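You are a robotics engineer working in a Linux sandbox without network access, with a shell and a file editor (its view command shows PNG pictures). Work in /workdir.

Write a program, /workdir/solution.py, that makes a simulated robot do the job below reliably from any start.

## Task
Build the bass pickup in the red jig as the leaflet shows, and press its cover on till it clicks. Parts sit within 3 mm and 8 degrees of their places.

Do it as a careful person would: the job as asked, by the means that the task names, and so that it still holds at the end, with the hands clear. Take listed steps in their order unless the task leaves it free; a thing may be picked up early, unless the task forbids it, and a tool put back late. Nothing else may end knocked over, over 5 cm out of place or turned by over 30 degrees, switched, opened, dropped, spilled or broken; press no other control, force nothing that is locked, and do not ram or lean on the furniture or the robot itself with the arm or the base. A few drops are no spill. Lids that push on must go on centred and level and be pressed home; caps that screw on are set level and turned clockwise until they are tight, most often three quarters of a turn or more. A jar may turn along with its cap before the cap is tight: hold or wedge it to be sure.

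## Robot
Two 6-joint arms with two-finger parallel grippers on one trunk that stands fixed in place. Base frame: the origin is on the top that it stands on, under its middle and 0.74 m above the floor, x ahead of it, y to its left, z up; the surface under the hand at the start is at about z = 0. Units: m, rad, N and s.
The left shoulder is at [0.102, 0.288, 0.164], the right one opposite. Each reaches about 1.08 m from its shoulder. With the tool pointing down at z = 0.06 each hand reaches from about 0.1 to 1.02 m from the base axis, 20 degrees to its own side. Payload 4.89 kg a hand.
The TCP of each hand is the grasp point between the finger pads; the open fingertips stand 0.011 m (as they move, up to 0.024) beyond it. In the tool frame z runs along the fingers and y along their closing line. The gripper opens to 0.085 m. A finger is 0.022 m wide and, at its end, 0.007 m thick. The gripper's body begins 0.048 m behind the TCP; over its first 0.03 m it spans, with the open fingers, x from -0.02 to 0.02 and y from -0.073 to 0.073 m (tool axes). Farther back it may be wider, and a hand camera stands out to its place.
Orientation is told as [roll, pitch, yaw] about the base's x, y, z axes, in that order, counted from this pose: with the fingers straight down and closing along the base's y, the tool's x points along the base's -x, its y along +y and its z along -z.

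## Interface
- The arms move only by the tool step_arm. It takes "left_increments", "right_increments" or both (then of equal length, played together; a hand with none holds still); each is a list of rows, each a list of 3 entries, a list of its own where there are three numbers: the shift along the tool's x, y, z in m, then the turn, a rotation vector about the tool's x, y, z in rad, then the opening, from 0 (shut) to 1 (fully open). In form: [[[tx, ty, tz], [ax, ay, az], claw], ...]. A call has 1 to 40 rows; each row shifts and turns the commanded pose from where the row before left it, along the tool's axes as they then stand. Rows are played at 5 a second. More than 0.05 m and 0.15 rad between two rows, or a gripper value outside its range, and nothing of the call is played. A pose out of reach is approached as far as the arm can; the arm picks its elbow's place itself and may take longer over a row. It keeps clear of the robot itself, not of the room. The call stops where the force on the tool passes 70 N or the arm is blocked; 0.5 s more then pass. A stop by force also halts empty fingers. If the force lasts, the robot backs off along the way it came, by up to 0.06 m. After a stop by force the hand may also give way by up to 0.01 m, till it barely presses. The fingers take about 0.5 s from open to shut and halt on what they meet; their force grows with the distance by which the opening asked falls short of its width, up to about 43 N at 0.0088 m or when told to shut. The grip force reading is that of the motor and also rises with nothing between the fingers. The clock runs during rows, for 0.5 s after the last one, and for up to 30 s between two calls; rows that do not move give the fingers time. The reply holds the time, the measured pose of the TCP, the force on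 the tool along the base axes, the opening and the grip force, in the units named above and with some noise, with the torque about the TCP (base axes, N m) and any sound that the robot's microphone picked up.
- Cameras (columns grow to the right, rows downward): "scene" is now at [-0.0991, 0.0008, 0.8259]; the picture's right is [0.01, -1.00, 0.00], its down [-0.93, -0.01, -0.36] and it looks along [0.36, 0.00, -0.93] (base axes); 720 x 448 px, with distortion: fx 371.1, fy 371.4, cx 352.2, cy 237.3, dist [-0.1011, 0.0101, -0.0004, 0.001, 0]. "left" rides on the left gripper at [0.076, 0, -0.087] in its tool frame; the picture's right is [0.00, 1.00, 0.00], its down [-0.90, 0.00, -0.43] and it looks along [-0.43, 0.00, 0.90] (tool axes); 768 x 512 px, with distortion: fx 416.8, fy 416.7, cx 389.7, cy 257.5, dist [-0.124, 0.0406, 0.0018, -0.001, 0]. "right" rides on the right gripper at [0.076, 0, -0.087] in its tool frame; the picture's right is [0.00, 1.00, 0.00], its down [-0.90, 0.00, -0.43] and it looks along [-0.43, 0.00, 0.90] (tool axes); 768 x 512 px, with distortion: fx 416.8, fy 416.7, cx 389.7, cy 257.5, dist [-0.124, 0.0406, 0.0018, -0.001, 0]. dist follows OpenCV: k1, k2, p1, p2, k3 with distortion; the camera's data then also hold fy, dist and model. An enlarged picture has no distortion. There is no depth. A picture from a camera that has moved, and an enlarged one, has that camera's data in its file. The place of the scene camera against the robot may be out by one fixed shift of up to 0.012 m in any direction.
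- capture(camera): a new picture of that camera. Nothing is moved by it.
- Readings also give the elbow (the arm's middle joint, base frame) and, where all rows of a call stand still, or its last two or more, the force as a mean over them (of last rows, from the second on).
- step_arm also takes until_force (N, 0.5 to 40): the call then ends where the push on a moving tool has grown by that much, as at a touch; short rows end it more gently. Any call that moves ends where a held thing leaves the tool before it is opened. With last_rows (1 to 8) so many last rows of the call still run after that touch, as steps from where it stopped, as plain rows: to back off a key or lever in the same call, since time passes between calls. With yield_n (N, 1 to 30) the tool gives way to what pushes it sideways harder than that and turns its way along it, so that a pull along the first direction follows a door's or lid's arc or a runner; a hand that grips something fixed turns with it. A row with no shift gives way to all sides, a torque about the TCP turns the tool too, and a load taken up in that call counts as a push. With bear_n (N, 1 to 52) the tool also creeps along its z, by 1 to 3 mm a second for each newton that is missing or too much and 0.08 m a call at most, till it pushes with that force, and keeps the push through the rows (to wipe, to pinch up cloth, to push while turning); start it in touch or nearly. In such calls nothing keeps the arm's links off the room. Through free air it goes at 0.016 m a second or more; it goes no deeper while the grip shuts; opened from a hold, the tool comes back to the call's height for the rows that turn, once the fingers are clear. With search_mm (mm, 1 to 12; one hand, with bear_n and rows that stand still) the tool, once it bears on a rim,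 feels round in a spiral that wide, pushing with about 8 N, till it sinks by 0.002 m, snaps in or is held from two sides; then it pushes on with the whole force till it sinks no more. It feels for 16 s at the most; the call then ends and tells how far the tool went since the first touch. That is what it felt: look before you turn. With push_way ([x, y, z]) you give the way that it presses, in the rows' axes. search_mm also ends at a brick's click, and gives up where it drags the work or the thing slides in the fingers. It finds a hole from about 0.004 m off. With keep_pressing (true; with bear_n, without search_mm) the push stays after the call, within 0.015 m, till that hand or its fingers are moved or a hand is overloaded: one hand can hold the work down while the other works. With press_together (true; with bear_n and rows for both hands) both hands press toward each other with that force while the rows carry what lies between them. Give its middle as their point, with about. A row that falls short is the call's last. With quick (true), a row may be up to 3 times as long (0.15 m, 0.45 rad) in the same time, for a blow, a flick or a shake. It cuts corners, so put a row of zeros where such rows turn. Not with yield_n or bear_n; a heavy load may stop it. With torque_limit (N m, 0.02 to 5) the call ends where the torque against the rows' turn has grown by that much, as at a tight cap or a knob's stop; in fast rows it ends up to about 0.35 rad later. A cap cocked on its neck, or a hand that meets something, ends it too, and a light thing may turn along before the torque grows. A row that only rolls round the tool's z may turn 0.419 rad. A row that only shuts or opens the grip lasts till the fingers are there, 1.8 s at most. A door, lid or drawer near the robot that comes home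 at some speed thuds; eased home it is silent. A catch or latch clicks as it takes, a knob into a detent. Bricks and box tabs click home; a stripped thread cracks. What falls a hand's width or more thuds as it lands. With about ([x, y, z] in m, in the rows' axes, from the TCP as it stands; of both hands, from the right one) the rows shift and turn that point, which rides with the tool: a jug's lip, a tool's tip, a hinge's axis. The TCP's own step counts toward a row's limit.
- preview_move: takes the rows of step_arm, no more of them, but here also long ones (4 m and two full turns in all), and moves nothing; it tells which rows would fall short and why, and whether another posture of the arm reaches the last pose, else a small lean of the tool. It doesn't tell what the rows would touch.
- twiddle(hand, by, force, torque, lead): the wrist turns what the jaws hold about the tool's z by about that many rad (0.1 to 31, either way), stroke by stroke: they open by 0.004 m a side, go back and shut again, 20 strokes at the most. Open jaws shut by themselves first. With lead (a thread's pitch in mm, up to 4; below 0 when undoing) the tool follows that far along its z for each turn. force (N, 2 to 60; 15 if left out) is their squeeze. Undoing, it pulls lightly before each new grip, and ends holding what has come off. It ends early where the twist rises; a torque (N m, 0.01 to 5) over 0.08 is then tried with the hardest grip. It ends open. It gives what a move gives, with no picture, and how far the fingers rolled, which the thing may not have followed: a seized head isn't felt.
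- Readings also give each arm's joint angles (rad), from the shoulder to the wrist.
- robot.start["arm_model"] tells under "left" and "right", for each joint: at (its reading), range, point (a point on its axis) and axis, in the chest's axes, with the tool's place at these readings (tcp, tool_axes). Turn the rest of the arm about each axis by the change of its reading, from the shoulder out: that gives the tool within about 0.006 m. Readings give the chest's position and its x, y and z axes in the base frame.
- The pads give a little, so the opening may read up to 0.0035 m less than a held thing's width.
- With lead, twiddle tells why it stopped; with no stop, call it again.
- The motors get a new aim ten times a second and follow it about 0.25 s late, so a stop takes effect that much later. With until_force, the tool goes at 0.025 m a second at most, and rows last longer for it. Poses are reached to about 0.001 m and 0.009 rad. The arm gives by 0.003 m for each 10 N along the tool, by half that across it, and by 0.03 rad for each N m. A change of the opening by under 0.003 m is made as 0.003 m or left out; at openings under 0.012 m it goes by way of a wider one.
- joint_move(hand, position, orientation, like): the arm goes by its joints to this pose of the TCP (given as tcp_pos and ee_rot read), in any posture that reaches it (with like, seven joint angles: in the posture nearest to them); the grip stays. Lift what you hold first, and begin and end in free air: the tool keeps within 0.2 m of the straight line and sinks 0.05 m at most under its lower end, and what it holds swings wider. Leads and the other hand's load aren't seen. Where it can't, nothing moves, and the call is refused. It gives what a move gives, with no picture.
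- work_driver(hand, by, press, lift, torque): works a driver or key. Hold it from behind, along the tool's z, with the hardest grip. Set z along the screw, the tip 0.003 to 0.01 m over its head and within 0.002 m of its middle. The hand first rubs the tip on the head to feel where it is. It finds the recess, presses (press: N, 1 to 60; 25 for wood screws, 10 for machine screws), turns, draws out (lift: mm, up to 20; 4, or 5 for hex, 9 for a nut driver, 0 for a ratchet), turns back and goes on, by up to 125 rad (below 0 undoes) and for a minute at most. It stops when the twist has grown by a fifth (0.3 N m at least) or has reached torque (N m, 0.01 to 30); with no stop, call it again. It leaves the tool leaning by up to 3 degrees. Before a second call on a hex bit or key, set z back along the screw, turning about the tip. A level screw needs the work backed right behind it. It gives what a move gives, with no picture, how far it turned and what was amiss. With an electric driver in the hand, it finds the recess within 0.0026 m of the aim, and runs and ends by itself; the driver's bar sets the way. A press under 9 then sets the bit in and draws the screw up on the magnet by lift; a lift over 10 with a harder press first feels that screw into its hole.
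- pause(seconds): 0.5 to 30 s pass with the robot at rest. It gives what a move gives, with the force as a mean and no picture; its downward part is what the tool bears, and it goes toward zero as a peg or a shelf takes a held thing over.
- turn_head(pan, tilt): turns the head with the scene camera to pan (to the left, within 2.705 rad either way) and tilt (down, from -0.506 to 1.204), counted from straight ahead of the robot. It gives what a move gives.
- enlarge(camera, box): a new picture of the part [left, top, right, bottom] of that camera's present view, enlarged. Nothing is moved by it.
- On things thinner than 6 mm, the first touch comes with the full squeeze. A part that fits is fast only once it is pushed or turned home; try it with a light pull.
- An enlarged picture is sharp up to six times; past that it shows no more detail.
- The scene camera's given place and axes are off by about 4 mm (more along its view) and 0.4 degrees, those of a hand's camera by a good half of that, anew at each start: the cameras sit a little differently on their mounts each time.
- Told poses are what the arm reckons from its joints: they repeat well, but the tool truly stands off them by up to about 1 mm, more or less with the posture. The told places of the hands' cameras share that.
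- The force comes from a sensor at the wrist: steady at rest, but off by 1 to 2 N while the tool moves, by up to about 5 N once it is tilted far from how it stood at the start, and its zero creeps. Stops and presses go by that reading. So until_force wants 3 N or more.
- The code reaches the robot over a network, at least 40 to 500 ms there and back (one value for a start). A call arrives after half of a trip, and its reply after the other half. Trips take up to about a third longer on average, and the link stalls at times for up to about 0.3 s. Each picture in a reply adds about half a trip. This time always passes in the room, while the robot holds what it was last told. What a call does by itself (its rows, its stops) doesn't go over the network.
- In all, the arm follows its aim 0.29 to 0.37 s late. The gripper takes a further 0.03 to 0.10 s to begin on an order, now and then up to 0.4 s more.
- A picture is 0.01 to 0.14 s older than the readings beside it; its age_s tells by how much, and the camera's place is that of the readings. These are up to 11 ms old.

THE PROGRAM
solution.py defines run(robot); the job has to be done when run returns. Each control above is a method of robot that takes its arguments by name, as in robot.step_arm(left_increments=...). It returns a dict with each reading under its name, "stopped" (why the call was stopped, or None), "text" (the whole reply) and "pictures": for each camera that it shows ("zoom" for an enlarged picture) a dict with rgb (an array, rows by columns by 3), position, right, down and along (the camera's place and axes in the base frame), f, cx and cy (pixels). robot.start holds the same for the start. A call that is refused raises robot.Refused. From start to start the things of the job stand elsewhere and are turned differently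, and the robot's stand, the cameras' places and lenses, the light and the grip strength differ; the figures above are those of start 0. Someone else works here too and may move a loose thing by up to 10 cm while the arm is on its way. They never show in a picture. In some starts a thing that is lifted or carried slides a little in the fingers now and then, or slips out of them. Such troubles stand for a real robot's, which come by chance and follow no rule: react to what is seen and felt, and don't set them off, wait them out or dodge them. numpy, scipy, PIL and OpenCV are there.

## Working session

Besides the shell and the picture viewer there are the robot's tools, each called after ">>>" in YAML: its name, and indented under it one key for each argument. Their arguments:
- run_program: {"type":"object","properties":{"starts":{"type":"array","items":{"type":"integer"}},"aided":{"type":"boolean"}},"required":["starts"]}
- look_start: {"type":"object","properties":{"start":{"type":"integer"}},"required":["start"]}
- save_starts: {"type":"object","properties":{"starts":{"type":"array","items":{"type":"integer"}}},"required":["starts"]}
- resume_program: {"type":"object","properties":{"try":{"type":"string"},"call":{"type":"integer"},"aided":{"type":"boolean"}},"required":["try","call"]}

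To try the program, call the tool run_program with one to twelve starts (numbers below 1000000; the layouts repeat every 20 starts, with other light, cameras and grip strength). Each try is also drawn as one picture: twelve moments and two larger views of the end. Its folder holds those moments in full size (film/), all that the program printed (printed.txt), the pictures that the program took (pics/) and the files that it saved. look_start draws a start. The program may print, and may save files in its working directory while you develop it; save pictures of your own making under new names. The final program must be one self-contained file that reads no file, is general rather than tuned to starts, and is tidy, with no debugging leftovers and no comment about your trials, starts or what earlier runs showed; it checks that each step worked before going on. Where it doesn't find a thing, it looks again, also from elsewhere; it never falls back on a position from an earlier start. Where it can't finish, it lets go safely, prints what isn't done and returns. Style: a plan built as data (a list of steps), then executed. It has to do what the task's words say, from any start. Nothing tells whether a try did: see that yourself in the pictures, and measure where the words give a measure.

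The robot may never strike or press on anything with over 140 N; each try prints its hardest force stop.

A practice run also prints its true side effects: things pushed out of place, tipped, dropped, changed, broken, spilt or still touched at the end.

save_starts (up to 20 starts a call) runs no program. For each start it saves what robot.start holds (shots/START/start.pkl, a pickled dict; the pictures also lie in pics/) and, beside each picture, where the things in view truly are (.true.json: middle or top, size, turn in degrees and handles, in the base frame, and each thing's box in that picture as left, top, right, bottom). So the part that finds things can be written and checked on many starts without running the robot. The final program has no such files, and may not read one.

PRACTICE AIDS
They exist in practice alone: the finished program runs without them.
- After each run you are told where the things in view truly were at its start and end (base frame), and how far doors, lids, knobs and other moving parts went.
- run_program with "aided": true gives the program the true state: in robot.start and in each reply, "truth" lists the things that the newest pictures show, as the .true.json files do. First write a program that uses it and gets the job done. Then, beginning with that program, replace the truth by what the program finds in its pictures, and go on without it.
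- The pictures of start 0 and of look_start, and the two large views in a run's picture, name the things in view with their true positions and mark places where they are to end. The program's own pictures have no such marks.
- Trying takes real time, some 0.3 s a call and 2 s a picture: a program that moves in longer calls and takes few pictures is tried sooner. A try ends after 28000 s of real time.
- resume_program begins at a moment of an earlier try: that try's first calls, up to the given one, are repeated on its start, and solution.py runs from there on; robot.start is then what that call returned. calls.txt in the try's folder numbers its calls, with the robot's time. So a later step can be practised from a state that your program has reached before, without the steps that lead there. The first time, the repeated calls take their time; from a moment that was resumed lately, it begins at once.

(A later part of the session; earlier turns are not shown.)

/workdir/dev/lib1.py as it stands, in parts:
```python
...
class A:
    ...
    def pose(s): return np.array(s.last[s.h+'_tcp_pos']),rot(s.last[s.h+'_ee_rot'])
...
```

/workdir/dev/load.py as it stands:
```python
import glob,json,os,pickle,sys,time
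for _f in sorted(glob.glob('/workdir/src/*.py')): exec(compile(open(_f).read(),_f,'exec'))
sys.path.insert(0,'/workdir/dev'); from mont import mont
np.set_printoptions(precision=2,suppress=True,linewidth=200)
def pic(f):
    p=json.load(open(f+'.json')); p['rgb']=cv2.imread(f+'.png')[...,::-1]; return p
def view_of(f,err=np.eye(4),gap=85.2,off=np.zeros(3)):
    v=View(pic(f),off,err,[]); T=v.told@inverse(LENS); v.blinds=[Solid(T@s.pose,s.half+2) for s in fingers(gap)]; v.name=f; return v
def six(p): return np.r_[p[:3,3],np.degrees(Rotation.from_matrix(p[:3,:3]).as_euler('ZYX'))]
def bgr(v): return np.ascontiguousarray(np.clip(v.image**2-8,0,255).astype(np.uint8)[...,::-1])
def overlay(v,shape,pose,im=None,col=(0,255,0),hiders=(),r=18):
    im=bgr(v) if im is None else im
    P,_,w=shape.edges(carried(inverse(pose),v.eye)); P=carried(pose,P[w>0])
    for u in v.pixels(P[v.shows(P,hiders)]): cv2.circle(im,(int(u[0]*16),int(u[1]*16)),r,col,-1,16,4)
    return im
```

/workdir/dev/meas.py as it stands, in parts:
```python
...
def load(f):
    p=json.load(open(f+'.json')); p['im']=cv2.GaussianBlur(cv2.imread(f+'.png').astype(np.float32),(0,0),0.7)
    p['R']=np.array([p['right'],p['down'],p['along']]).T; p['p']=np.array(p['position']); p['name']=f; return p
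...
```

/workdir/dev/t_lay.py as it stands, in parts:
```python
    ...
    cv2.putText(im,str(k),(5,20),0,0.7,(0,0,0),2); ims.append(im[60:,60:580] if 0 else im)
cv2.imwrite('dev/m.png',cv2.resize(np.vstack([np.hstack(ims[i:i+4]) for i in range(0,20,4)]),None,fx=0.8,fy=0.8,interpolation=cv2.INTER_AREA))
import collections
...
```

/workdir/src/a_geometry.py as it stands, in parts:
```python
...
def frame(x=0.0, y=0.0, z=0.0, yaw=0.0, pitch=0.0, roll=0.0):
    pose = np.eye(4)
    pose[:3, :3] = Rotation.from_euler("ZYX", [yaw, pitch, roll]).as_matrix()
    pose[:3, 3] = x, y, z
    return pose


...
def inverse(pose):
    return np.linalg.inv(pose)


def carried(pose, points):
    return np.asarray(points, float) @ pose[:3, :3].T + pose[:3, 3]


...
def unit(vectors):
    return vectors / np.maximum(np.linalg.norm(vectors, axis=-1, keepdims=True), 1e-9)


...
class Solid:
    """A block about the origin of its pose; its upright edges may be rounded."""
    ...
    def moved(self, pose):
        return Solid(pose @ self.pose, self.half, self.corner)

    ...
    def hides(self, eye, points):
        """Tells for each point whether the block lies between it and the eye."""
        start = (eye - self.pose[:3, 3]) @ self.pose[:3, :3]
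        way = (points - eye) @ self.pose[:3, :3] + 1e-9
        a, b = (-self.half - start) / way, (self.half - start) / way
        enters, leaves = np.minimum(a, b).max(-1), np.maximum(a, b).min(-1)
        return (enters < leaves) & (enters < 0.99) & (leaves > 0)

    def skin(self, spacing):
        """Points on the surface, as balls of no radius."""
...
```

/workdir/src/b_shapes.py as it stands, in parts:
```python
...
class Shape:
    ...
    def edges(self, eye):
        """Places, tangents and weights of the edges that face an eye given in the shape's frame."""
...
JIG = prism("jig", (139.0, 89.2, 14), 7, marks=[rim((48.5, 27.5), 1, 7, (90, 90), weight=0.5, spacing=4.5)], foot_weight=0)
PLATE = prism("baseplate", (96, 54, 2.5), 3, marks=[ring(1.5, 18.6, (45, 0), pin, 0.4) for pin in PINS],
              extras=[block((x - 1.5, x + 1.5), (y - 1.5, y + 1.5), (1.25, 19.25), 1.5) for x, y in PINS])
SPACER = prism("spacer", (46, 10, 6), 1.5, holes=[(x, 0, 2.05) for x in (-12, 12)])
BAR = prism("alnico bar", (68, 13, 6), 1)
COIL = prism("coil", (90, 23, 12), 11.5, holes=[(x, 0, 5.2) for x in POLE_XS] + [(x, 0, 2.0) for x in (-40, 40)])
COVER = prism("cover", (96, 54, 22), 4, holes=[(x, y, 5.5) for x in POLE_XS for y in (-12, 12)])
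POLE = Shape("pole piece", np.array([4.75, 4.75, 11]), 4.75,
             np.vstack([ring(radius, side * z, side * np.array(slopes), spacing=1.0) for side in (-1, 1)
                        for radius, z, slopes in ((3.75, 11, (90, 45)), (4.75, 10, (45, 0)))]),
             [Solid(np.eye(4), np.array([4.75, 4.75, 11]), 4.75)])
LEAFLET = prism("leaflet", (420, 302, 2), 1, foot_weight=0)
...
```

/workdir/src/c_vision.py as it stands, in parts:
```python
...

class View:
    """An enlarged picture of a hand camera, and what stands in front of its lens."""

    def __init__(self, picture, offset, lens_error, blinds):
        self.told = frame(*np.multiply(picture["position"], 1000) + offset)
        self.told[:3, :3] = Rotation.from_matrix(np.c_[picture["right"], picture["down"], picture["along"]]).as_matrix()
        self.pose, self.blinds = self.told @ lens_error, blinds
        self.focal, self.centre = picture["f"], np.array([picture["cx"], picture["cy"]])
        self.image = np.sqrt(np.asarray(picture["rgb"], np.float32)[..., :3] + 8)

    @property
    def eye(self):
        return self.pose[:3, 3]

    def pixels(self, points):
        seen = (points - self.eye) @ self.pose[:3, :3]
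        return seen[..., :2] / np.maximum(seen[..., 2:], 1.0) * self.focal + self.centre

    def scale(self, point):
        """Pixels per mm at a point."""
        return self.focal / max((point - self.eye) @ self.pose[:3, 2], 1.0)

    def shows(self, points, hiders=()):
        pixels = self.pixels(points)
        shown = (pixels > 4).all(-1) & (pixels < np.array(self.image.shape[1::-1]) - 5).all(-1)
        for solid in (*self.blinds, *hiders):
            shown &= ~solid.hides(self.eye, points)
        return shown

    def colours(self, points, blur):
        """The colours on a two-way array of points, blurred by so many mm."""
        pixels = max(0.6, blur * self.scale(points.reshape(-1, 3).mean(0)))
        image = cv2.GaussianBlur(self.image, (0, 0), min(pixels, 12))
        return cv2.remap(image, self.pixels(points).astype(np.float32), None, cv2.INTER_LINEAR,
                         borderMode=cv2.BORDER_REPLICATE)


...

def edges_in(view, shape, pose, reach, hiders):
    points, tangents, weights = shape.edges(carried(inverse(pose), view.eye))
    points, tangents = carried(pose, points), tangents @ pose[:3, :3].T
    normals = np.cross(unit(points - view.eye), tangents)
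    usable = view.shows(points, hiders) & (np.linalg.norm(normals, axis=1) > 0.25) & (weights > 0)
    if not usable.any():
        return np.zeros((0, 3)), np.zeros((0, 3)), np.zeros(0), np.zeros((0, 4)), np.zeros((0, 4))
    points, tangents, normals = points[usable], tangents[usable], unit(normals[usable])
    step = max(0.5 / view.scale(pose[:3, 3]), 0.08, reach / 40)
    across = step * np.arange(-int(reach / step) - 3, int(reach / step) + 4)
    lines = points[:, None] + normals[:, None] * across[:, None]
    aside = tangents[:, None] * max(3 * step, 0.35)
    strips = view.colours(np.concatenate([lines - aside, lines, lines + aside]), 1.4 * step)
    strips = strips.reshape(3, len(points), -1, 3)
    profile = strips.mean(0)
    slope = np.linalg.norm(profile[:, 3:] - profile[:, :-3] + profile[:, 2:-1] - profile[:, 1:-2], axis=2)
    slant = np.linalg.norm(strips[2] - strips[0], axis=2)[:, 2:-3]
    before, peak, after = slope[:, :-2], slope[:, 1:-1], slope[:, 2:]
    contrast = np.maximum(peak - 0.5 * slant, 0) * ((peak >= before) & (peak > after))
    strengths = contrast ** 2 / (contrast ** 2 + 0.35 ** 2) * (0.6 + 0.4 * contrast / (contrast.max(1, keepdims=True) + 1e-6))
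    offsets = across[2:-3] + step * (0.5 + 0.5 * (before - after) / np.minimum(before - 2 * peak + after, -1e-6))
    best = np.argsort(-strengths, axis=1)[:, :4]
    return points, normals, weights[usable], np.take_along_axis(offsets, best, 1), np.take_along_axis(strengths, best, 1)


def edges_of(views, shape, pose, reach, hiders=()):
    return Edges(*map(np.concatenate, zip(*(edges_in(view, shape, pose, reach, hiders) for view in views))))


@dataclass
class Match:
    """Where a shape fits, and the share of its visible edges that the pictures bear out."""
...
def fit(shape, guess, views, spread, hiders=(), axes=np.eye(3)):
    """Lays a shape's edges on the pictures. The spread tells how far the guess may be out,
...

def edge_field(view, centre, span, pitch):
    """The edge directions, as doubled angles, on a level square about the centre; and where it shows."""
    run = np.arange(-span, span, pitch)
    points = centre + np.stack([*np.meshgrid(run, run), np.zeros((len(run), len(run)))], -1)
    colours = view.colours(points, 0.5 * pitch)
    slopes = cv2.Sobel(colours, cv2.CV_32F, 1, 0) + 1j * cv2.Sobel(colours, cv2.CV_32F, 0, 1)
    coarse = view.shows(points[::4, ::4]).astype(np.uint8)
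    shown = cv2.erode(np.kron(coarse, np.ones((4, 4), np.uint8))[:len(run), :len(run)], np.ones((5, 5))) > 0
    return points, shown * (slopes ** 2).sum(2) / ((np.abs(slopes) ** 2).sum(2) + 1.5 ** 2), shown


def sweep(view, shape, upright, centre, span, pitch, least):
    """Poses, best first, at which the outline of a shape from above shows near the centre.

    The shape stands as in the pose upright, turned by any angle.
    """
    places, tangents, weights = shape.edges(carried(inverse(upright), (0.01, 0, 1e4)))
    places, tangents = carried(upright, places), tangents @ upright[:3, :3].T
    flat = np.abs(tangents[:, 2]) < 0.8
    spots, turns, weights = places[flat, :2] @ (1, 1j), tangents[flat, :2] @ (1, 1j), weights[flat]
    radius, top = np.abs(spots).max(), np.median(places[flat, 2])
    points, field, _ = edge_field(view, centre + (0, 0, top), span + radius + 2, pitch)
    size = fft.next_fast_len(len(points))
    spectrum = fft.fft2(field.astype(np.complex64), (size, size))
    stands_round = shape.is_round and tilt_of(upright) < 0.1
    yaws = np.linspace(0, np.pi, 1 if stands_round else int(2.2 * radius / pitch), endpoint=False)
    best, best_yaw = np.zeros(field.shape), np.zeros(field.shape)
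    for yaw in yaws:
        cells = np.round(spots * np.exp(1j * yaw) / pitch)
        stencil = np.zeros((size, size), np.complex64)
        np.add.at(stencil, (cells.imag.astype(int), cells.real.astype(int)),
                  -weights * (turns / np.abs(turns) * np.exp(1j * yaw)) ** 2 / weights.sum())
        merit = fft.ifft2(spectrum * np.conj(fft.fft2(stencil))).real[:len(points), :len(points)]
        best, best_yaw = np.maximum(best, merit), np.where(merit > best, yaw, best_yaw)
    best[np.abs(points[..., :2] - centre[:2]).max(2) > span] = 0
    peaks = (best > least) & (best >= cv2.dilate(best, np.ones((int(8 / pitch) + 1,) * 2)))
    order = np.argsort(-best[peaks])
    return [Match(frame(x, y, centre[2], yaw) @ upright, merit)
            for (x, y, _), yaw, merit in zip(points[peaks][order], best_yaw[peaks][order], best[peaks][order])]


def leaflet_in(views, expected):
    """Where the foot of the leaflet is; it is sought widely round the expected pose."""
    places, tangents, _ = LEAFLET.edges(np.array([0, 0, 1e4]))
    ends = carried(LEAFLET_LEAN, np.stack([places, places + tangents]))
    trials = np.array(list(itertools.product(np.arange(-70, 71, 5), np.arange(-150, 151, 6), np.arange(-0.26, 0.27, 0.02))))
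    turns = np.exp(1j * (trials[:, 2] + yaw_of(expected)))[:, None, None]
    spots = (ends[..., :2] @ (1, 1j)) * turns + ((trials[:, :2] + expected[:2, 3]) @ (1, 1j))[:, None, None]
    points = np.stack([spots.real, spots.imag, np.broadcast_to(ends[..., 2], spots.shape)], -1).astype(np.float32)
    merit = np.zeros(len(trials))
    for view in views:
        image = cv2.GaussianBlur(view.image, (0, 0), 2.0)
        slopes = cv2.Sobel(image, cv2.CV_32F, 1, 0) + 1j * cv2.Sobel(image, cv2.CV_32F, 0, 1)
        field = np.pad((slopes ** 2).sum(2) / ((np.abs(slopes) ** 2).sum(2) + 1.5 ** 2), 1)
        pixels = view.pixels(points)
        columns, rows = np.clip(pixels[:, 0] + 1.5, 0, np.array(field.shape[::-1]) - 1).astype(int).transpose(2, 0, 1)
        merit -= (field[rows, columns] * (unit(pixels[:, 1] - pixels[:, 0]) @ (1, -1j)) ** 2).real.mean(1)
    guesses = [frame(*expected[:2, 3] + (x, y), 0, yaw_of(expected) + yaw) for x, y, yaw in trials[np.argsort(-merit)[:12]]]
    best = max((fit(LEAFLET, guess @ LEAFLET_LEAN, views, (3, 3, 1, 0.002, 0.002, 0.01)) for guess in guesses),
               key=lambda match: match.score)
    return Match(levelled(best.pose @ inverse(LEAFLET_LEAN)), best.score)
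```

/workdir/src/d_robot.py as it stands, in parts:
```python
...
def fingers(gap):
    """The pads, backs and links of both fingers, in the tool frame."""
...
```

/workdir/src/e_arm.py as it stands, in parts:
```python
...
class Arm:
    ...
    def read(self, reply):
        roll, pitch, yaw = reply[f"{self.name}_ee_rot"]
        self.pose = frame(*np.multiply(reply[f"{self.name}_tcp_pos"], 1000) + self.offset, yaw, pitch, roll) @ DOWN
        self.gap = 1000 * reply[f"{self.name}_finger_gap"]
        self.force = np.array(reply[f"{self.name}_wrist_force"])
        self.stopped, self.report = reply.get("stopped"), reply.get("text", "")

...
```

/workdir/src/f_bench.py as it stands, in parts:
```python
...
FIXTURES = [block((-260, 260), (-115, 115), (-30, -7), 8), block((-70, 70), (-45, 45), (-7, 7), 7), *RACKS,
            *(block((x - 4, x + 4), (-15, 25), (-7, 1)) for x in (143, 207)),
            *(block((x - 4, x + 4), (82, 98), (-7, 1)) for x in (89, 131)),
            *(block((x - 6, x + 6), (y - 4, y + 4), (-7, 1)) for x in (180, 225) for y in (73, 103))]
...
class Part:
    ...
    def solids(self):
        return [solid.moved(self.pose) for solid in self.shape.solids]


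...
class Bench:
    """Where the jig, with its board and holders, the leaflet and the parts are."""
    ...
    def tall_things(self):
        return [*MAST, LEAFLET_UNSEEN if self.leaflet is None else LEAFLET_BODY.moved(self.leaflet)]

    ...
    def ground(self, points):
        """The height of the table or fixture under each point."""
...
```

```bash
cd /workdir && cat >> dev/load.py <<'E'
LAY=json.load(open('/workdir/dev/layouts.json'))
SH={'brass baseplate':PLATE,'maple spacer':SPACER,'alnico bar':BAR,'wound coil':COIL,'pole piece':POLE,'pickup cover':COVER}
SHN={s.name:s for s in (JIG,LEAFLET,*SH.values())}
class Run:
    def __init__(s,d):
        s.d=d; s.log=pickle.load(open(d+'/log.pkl','rb')); s.start=int(d.split('start')[-1])
        s.files=sorted(glob.glob(d+'/pics/*_zoom.png'),key=lambda f:int(os.path.basename(f).split('_')[0])); s.c={}
        s.files=s.files[len(s.files)-len(s.log['views']):]
    def view(s,i):
        m=s.log['views'][i]
        v=View(pic(s.files[i][:-4]),m['offset'],m['err'],[Solid(m['tool']@b.pose,b.half+1.2) for b in fingers(round(m['gap']))]); v.index=i; v.meta=m
        return v
    def truth(s): return [(SH[t['name']],np.array(t['centre'])*1e3,t) for t in LAY[str(s.start%20)] if t['name'] in SH]
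SURVEYS=sorted(glob.glob('/workdir/runs/01[234]_start*'))
E
cat > dev/t_det.py <<'E'
exec(open('dev/load.py').read())
from multiprocessing import Pool
LYING=frame(z=4.75,pitch=np.pi/2)
KINDS=[(PLATE,frame(z=16),1.2),(COVER,frame(z=20),1.2),(COIL,frame(z=14),1.0),(BAR,frame(z=17),1.0),(SPACER,frame(z=17),0.8),(POLE,frame(z=15),0.5),(POLE,frame(z=2)@LYING,0.6)]
def job(d):
    cv2.setNumThreads(1)
    r=Run(d); b=Bench(r.log['jig'],r.log['leaflet']); out=[]; T=r.truth()
    for c,i in r.log['cells']:
        v=r.view(i)
        for k,(sh,up,p) in enumerate(KINDS):
            for m in sweep(v,sh,up,c*(1,1,0),95,p,0.15)[:14 if sh is POLE else 5]:
                g=m.pose.copy(); pts=carried(g,sh.solids[0].skin(8)[:,:3]*0.8)
                z=b.ground(g[None,:3,3] if sh is POLE else pts).max()+(4.75 if k==6 else sh.half[2])
                top=g[2,3]+ (0 if k==6 else sh.half[2]); g[:3,3]+=(v.eye-g[:3,3]-(0,0,top-g[2,3]))*(z-g[2,3])/(v.eye[2]-top)
                f=fit(sh,g,[v],(1.2,1.2,1,.01,.01,.03))
                near=[np.linalg.norm(t[1][:2]-f.pose[:2,3]) for t in T if t[0] is sh and (sh is not POLE or (t[2]['tilt']>45)==(k==6))]
                out.append((d[-2:],i,k,m.score,f.score,min(near,default=99),f.pose))
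    return out
if __name__=='__main__':
    t=time.time()
    with Pool(2) as p: R=sum(p.map(job,SURVEYS),[])
    print(time.time()-t); pickle.dump(R,open('dev/det.pkl','wb'))
    for k in range(7):
        g=np.array([r[3:5] for r in R if r[2]==k and r[5]<4]); b=np.array([r[3:5] for r in R if r[2]==k and r[5]>=4])
        print(KINDS[k][0].name,len(g),'good',np.percentile(g,[0,5,50],axis=0).T.ravel(),len(b),'bad',np.percentile(b,[50,95,100],axis=0).T.ravel())
E
OMP_NUM_THREADS=1 OPENBLAS_NUM_THREADS=1 python3 dev/t_det.py
```

```text
185.3541784286499
baseplate 17 good [0.75 0.79 0.85 0.6  0.7  0.8 ] 978 bad [0.41 0.56 0.73 0.35 0.55 0.77]
cover 16 good [0.4  0.81 0.98 0.8  0.84 0.9 ] 973 bad [0.25 0.44 0.63 0.21 0.44 0.64]
coil 36 good [0.75 0.8  0.88 0.54 0.6  0.81] 959 bad [0.31 0.48 0.62 0.26 0.47 0.59]
alnico bar 17 good [0.77 0.78 0.81 0.74 0.76 0.8 ] 978 bad [0.64 0.79 0.84 0.5  0.68 0.77]
spacer 31 good [0.93 0.94 0.96 0.74 0.78 0.88] 964 bad [0.43 0.57 0.96 0.38 0.55 0.84]
pole piece 151 good [0.26 0.36 0.6  0.29 0.5  0.61] 2635 bad [0.34 0.87 0.98 0.31 0.54 0.73]
pole piece 11 good [0.47 0.49 0.62 0.47 0.48 0.55] 2775 bad [0.49 0.63 0.73 0.4  0.54 0.66]
```

```bash
cd /workdir && cat > dev/t_det2.py <<'E'
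exec(open('dev/load.py').read())
R=pickle.load(open('dev/det.pkl','rb')); runs={d[-2:]:Run(d) for d in SURVEYS}
def crop(r,i,pose,txt):
    v=runs[r].view(i); u=v.pixels(pose[:3,3]); s=v.scale(pose[:3,3]); k=120/(44*s)
    im=cv2.warpAffine(bgr(v),np.array([[k,0,60-k*u[0]],[0,k,60-k*u[1]]]),(120,120)); cv2.putText(im,txt,(1,10),0,.36,(0,255,255)); return im
def free(r):
    run=runs[r[0]]; p=r[6][:3,3]; b=Bench(run.log['jig'],run.log['leaflet']); eye=run.log['views'][r[1]]['told'][:3,3]
    sol=[s.moved(b.jig) for s in FIXTURES[1:]]+b.tall_things()+[Solid(frame(*c,np.radians(t['yaw']) + (np.pi/2 if sh is SPACER else 0)),sh.half+(0,0,2),sh.corner) for sh,c,t in run.truth() if sh is not POLE]
    far=p+(p-eye)*0.15
    if r[2]==6 and min([np.linalg.norm(c[:2]-p[:2]) for sh,c,t in run.truth() if sh is POLE and t['tilt']<45],default=99)<10: return False
    return not any(s.hides(eye,far) for s in sol) and np.hypot(p[0]-60,abs(p[1])-420)>85
rows=[]
for k in (5,6):
    g=sorted([r for r in R if r[2]==k and r[5]<4],key=lambda r:r[3]+r[4])
    b=sorted([r for r in R if r[2]==k and r[5]>=4 and r[0] not in('26','27','28','39') and free(r)],key=lambda r:-r[3]-r[4])
    for L in ([g[:14],g[14::10][:14],b[:14],b[14:28]] if k==5 else [g[:14],b[:14],b[14::6][:14]]):
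        ims=[crop(r[0],r[1],r[6],'%s %.2f %.2f'%(r[0],r[3],r[4])) for r in L]; ims+=[ims[0]*0]*(14-len(ims)); rows.append(np.hstack(ims))
cv2.imwrite('dev/m.png',np.vstack(rows))
E
python3 dev/t_det2.py
```

```text
(no output)
```

View /workdir/dev/m.png

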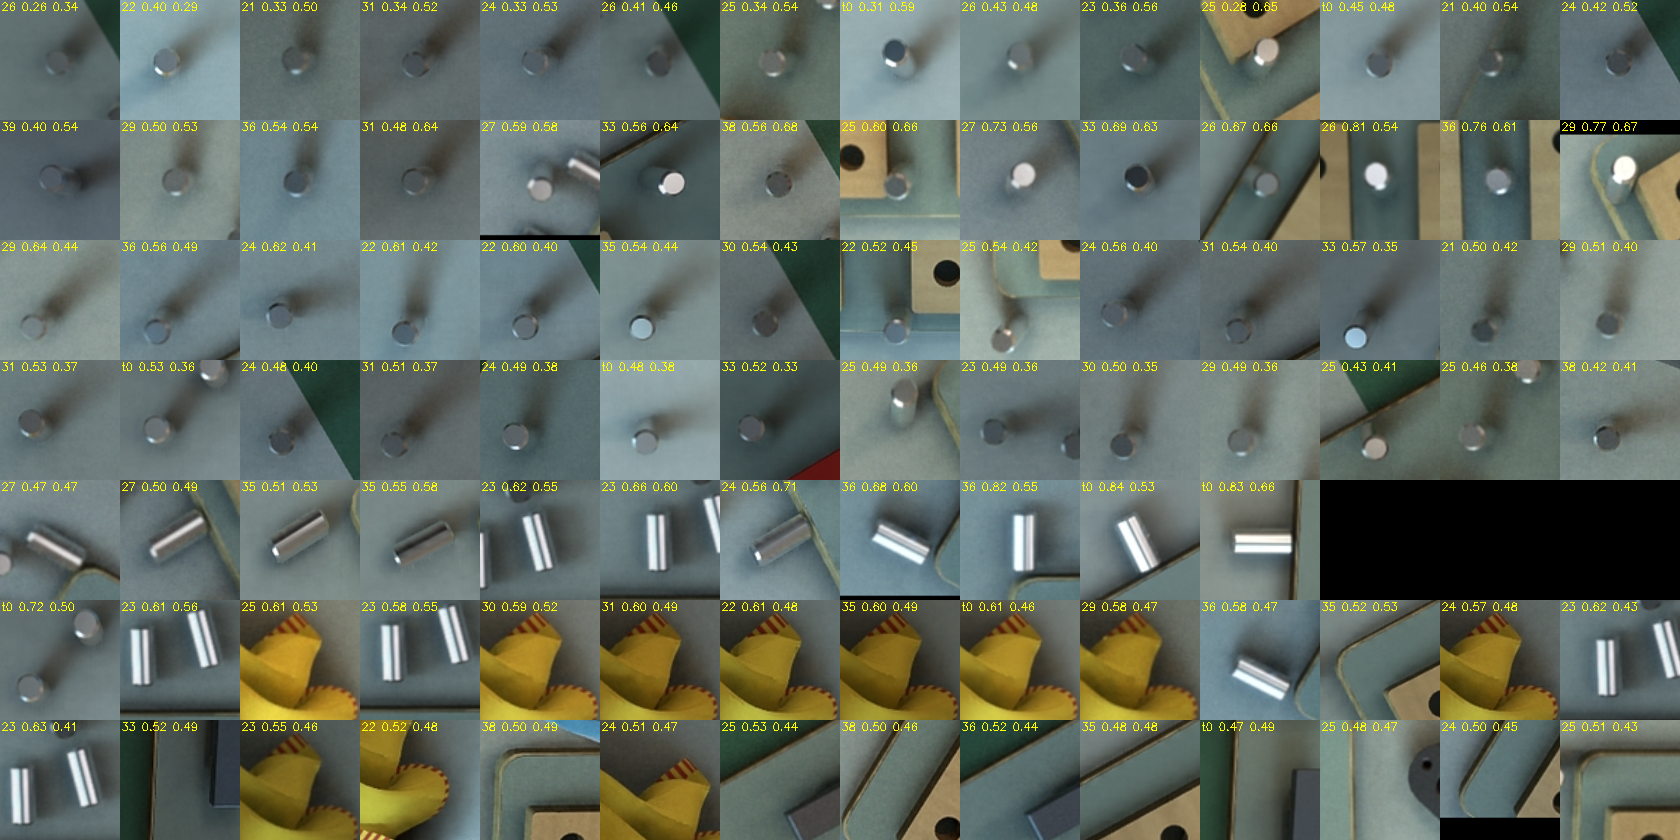

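```bash
cd /workdir && python3 - <<'E'
s=open('src/c_vision.py').read()
a=s.index('def edges_in'); b=s.index('def edges_of')
s=s[:a]+'''def edges_in(view, shape, pose, reach, hiders):
    points, tangents, weights = shape.edges(carried(inverse(pose), view.eye))
    points, tangents = carried(pose, points), tangents @ pose[:3, :3].T
    normals = np.cross(unit(points - view.eye), tangents)
    usable = view.shows(points, hiders) & (np.linalg.norm(normals, axis=1) > 0.25) & (weights > 0)
    if not usable.any():
        return np.zeros((0, 3)), np.zeros((0, 3)), np.zeros(0), np.zeros((0, 4)), np.zeros((0, 4))
    points, tangents, normals = points[usable], tangents[usable], unit(normals[usable])
    step = max(0.5 / view.scale(pose[:3, 3]), 0.08, reach / 40)
    across = step * np.arange(-int(reach / step) - 3, int(reach / step) + 4)
    lines = points[:, None] + normals[:, None] * across[:, None]
    aside = tangents[:, None] * 3 * step
    grid = np.concatenate([lines - aside, lines, lines + aside])
    fine, soft = (view.colours(grid, blur * step).reshape(3, len(points), -1, 3) for blur in (1.4, 7))

    def rise(strips):
        profile = strips.mean(0)
        return np.linalg.norm(profile[:, 3:] - profile[:, :-3] + profile[:, 2:-1] - profile[:, 1:-2], axis=2)

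    slope = np.minimum(rise(fine), 1.25 * rise(fine - soft))
    slant = np.linalg.norm(fine[2] - soft[2] - fine[0] + soft[0], axis=2)[:, 2:-3]
    before, peak, after = slope[:, :-2], slope[:, 1:-1], slope[:, 2:]
    contrast = np.maximum(peak - 0.5 * slant, 0) * ((peak >= before) & (peak > after))
    faint = 0.1 + FAINT * view.noise * min(1.0, 0.8 / (step * view.scale(pose[:3, 3])))
    strengths = contrast ** 2 / (contrast ** 2 + faint ** 2) * (0.6 + 0.4 * contrast / (contrast.max(1, keepdims=True) + 1e-6))
    offsets = across[2:-3] + step * (0.5 + 0.5 * (before - after) / np.minimum(before - 2 * peak + after, -1e-6))
    best = np.argsort(-strengths, axis=1)[:, :4]
    return points, normals, weights[usable], np.take_along_axis(offsets, best, 1), np.take_along_axis(strengths, best, 1)


'''+s[b:]
s=s.replace('''        self.image = np.sqrt(np.asarray(picture["rgb"], np.float32)[..., :3] + 8)
''','''        self.image = np.sqrt(np.asarray(picture["rgb"], np.float32)[..., :3] + 8)
        self.noise = np.median(np.linalg.norm(self.blurred(0.7) - self.blurred(2.8), axis=2))

    @lru_cache(maxsize=12)
    def blurred(self, pixels):
        return cv2.GaussianBlur(self.image, (0, 0), pixels)
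''')
s=s.replace('''        pixels = max(0.6, blur * self.scale(points.reshape(-1, 3).mean(0)))
        image = cv2.GaussianBlur(self.image, (0, 0), min(pixels, 12))
        return cv2.remap(image, self.pixels(points).astype(np.float32), None, cv2.INTER_LINEAR,
                         borderMode=cv2.BORDER_REPLICATE)
''','''        octaves = np.clip(np.log2(blur * self.scale(points.reshape(-1, 3).mean(0)) / 0.7), 0, 4)
        return cv2.remap(self.blurred(0.7 * 2 ** (round(2 * octaves) / 2)), self.pixels(points).astype(np.float32), None,
                         cv2.INTER_LINEAR, borderMode=cv2.BORDER_REPLICATE)
''')
a=s.index('def edge_field'); b=s.index('def sweep')
s=s[:a]+'''def edge_field(fine, soft, faint):
    """The directions of the sharp edges in a picture, as doubled angles of length up to one."""
    plain, crisp = (cv2.Sobel(image, cv2.CV_32F, 1, 0) + 1j * cv2.Sobel(image, cv2.CV_32F, 0, 1) for image in (fine, fine - soft))
    energy = (np.abs(crisp) ** 2).sum(2) + 1e-9
    strength = np.minimum(energy, (np.abs(plain) ** 2).sum(2))
    return (crisp ** 2).sum(2) / energy * strength / (strength + faint ** 2)


def plan_of(view, centre, span, pitch):
    """Points on a level square about the centre, and the edge field there."""
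    run = 4 * pitch * np.ceil(span / pitch / 4)
    run = np.arange(-run, run - pitch / 2, pitch)
    points = centre + np.stack([*np.meshgrid(run, run), np.zeros((len(run), len(run)))], -1)
    shown = cv2.erode(np.kron(view.shows(points[::4, ::4]), np.ones((4, 4), np.uint8)), np.ones((5, 5)))
    return points, shown * edge_field(view.colours(points, 0.5 * pitch), view.colours(points, 3 * pitch), 0.3 + FAINT2 * view.noise)


'''+s[b:]
s=s.replace("points, field, _ = edge_field(view, centre","points, field = plan_of(view, centre")
s=s.replace('''        image = cv2.GaussianBlur(view.image, (0, 0), 2.0)
        slopes = cv2.Sobel(image, cv2.CV_32F, 1, 0) + 1j * cv2.Sobel(image, cv2.CV_32F, 0, 1)
        field = np.pad((slopes ** 2).sum(2) / ((np.abs(slopes) ** 2).sum(2) + 1.5 ** 2), 1)
''','''        field = np.pad(edge_field(view.blurred(2.0), view.blurred(11.2), 1.2), 1)
''')
s=s.replace("class View:","FAINT, FAINT2 = 3.0, 6.0\n\n\nclass View:")
open('src/c_vision.py','w').write(s)
s=open('dev/t_det.py').read()
s=s.replace("for k,(sh,up,p) in enumerate(KINDS):","for k,(sh,up,p) in enumerate(KINDS):\n            if k not in KS or (k>4 and c[1]>b.jig[1,3]+50): continue")
s=s.replace("def job","KS=eval(sys.argv[1]); FAINT,FAINT2=map(float,sys.argv[2:4])\ndef job").replace("for k in range(7):","for k in KS:")
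open('dev/t_det.py','w').write(s)
s=open('dev/t_det2.py').read()
s=s.replace("    for L in (","    print(k,'good',np.percentile([r[3:5] for r in g],[0,5,50],axis=0).T.ravel(),'bad',np.sort([r[3:5] for r in b],axis=0)[[-1,-10,-30]].T.ravel())\n    for L in (")
open('dev/t_det2.py','w').write(s)
E
export OMP_NUM_THREADS=1 OPENBLAS_NUM_THREADS=1; python3 -c "
exec(open('dev/load.py').read())
print([round(float(Run(d).view(20).noise),3) for d in SURVEYS])"; python3 dev/t_det.py 5,6 3 6; python3 dev/t_det2.py
```

```text
[0.05, 0.107, 0.061, 0.07, 0.081, 0.087, 0.041, 0.071, 0.092, 0.087, 0.079, 0.074, 0.047, 0.051, 0.085, 0.113, 0.052]
48.32105469703674
pole piece 151 good [0.27 0.36 0.62 0.46 0.52 0.64] 1949 bad [0.29 0.85 0.97 0.3  0.58 0.74]
pole piece 13 good [0.46 0.49 0.59 0.44 0.45 0.57] 2087 bad [0.5  0.6  0.75 0.41 0.55 0.65]
5 good [0.27 0.36 0.62 0.46 0.52 0.64] bad [0.44 0.4  0.37 0.49 0.44 0.41]
6 good [0.46 0.49 0.59 0.44 0.45 0.57] bad [0.62 0.59 0.58 0.58 0.53 0.49]
```

View /workdir/dev/m.png

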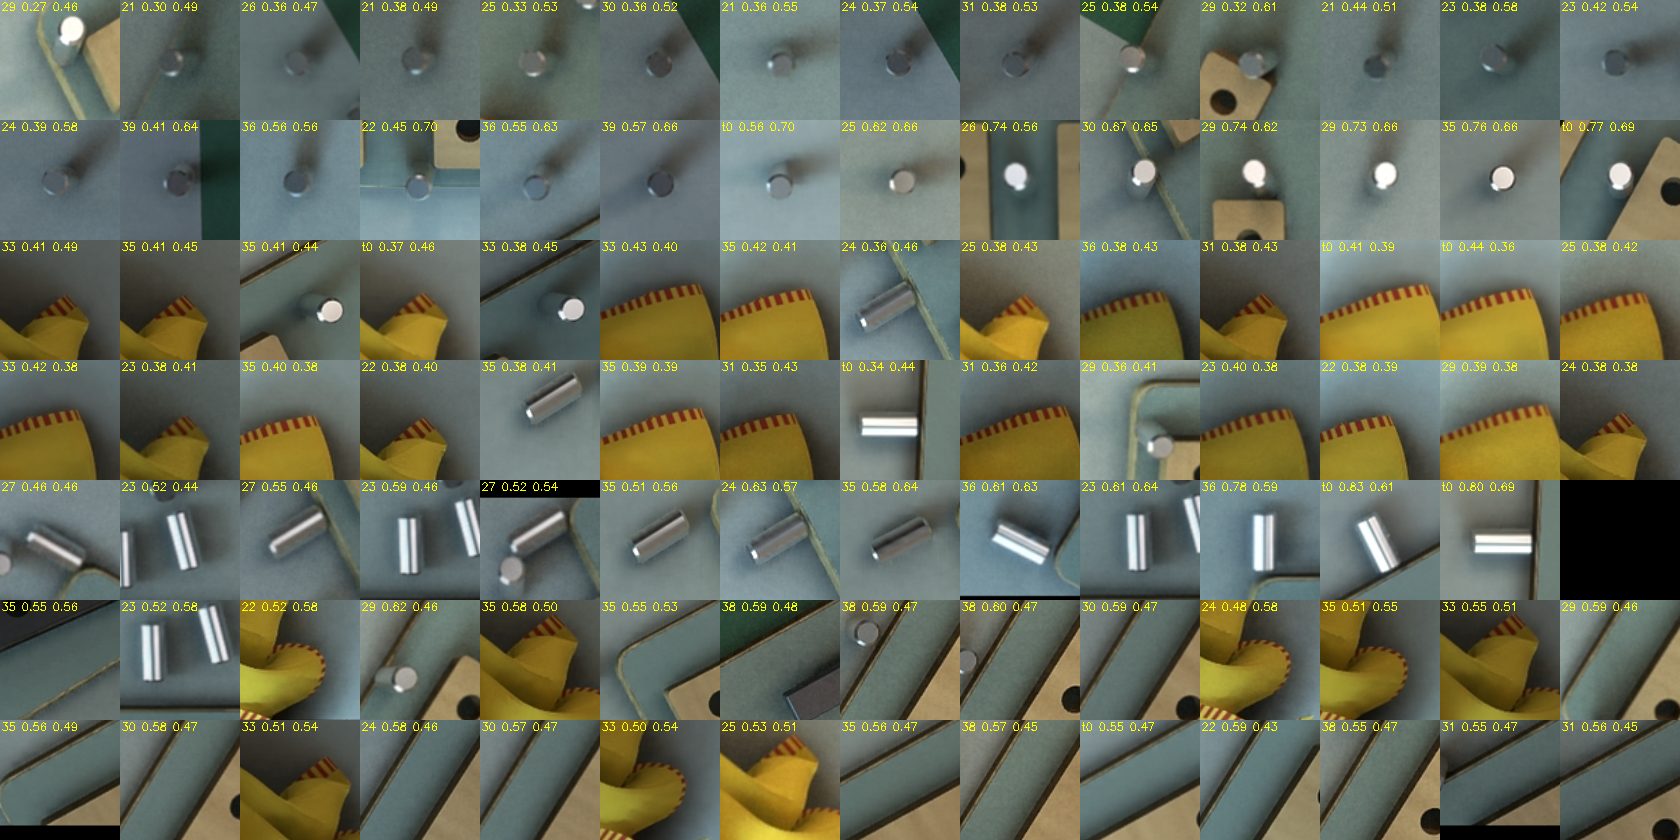

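```bash
cd /workdir && export OMP_NUM_THREADS=1 OPENBLAS_NUM_THREADS=1; python3 dev/t_det.py 0,1,2,3,4,5,6 3 6; cat > dev/t_det3.py <<'E'
exec(open('dev/load.py').read())
R=pickle.load(open('dev/det.pkl','rb')); runs={d[-2:]:Run(d) for d in SURVEYS}
SHP=[PLATE,COVER,COIL,BAR,SPACER,POLE,POLE]; out=[]; key=None
for r in R:
    if r[4]<0.42: continue
    if key!=r[:2]: key=r[:2]; v=runs[r[0]].view(r[1])
    sh=SHP[r[2]]; a,b=np.meshgrid(np.linspace(-.7,.7,9),np.linspace(-.75,.75,9))
    if r[2]==6: P=np.stack([-np.sqrt(1-b*b)*4.75,b*4.75,a*11],-1)
    else: P=np.stack([a*sh.half[0],b*sh.half[1],0*a+sh.half[2]],-1)*((.7,.7,1) if sh is POLE else 1)
    c=v.colours(carried(r[6],P),0.3); m=np.median(c.reshape(-1,3),0)**2
    s=np.median(v.colours((r[6][:3,3]+np.stack([a,b,0*a],-1)*(sh.half.max()*2+25)),1).reshape(-1,3),0)**2
    out.append((r[2],r[5]<4,r[4],np.log(m[0]/m[2]),np.log(m[1]**2/m[0]/m[2])/2,np.log(m.mean()/s.mean()),c.mean((1,2)).std(),c.mean((0,2)).std()))
O=np.array(out,float)
for k in range(7):
  for good in (1,0):
    g=O[(O[:,0]==k)&(O[:,1]==good)][:,2:]
    if len(g): print(SHP[k].name[:6],good,len(g),*[np.percentile(g[:,j],[0,5,50,95,100]) for j in ((0,1,2,3,4) if k==6 else (0,1,2,3))])
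E
python3 dev/t_det3.py
```

```text
180.53514194488525
baseplate 17 good [0.74 0.79 0.87 0.58 0.73 0.82] 978 bad [0.41 0.58 0.79 0.35 0.56 0.77]
cover 16 good [0.49 0.83 0.98 0.79 0.83 0.9 ] 976 bad [0.25 0.44 0.63 0.21 0.42 0.64]
coil 36 good [0.74 0.74 0.87 0.61 0.62 0.81] 959 bad [0.32 0.48 0.56 0.26 0.45 0.57]
alnico bar 17 good [0.73 0.78 0.87 0.69 0.73 0.82] 978 bad [0.59 0.78 0.84 0.48 0.69 0.78]
spacer 31 good [0.91 0.92 0.94 0.73 0.78 0.89] 964 bad [0.44 0.57 0.96 0.39 0.54 0.84]
pole piece 151 good [0.27 0.36 0.62 0.46 0.52 0.64] 1949 bad [0.29 0.85 0.97 0.3  0.58 0.74]
pole piece 13 good [0.46 0.49 0.59 0.44 0.45 0.57] 2087 bad [0.5  0.6  0.75 0.41 0.55 0.65]
basepl 1 17 [0.58 0.73 0.82 0.87 0.87] [0.77 0.9  1.   1.12 1.15] [0.2  0.22 0.24 0.26 0.27] [-0.2  -0.14 -0.01  0.38  0.39]
basepl 0 267 [0.42 0.42 0.46 0.73 0.77] [-0.42 -0.21  0.24  1.48  1.61] [-0.58 -0.54  0.05  0.24  0.35] [-0.6  -0.42  0.    0.43  0.5 ]
cover 1 16 [0.79 0.83 0.9  0.95 0.95] [0.08 0.11 0.14 0.27 0.28] [0.04 0.05 0.07 0.08 0.09] [0.33 0.36 0.44 0.48 0.49]
cover 0 52 [0.42 0.43 0.58 0.63 0.64] [-0.25 -0.14  0.14  0.27  0.29] [0.04 0.05 0.07 0.1  0.12] [-0.18 -0.14  0.43  0.49  0.5 ]
coil 1 36 [0.61 0.62 0.81 0.93 0.94] [-0.27 -0.26 -0.14 -0.02  0.12] [-0.02 -0.    0.02  0.03  0.04] [-1.02 -0.96 -0.76 -0.67 -0.63]
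coil 0 65 [0.42 0.43 0.49 0.56 0.57] [-0.31 -0.28 -0.15  0.01  0.31] [-0.03 -0.01  0.02  0.04  0.06] [-0.98 -0.87 -0.73 -0.62 -0.11]
alnico 1 17 [0.69 0.73 0.82 0.84 0.84] [-0.29 -0.25 -0.2  -0.1  -0.09] [-0.02 -0.01  0.01  0.02  0.02] [-0.31 -0.3  -0.25 -0.18 -0.18]
alnico 0 742 [0.42 0.43 0.5  0.7  0.78] [-0.71 -0.22 -0.06  1.45  1.59] [-0.58 -0.53  0.06  0.15  0.52] [-0.99 -0.5  -0.07  0.4   0.63]
spacer 1 31 [0.73 0.78 0.89 0.92 0.93] [0.38 0.39 0.45 0.57 0.59] [0.08 0.09 0.11 0.13 0.13] [0.53 0.54 0.57 0.74 0.76]
spacer 0 358 [0.42 0.43 0.49 0.57 0.84] [-0.72 -0.26  0.28  1.33  1.56] [-0.4  -0.37  0.07  0.5   0.55] [-0.98 -0.78 -0.16  0.68  0.73]
pole p 1 151 [0.46 0.52 0.64 0.73 0.81] [-0.32 -0.23 -0.04  0.13  0.16] [-0.04 -0.01  0.01  0.04  0.07] [-0.85 -0.48  0.11  0.76  0.99]
pole p 0 428 [0.42 0.43 0.53 0.64 0.74] [-0.44 -0.21 -0.02  0.33  1.65] [-0.11  0.01  0.09  0.14  0.58] [-2.35 -1.89 -1.28  0.31  0.88]
pole p 1 13 [0.44 0.45 0.57 0.66 0.69] [-0.12 -0.09 -0.04  0.08  0.1 ] [-0.01 -0.    0.02  0.04  0.04] [-0.29 -0.29 -0.07  0.51  0.52] [0.46 0.82 1.67 2.42 2.58]
pole p 0 938 [0.42 0.43 0.47 0.58 0.65] [-0.59 -0.22  0.05  1.5   1.74] [-0.59 -0.54  0.07  0.45  0.61] [-1.39 -0.9  -0.02  0.17  0.57] [0.   0.01 0.08 0.65 2.14]
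```

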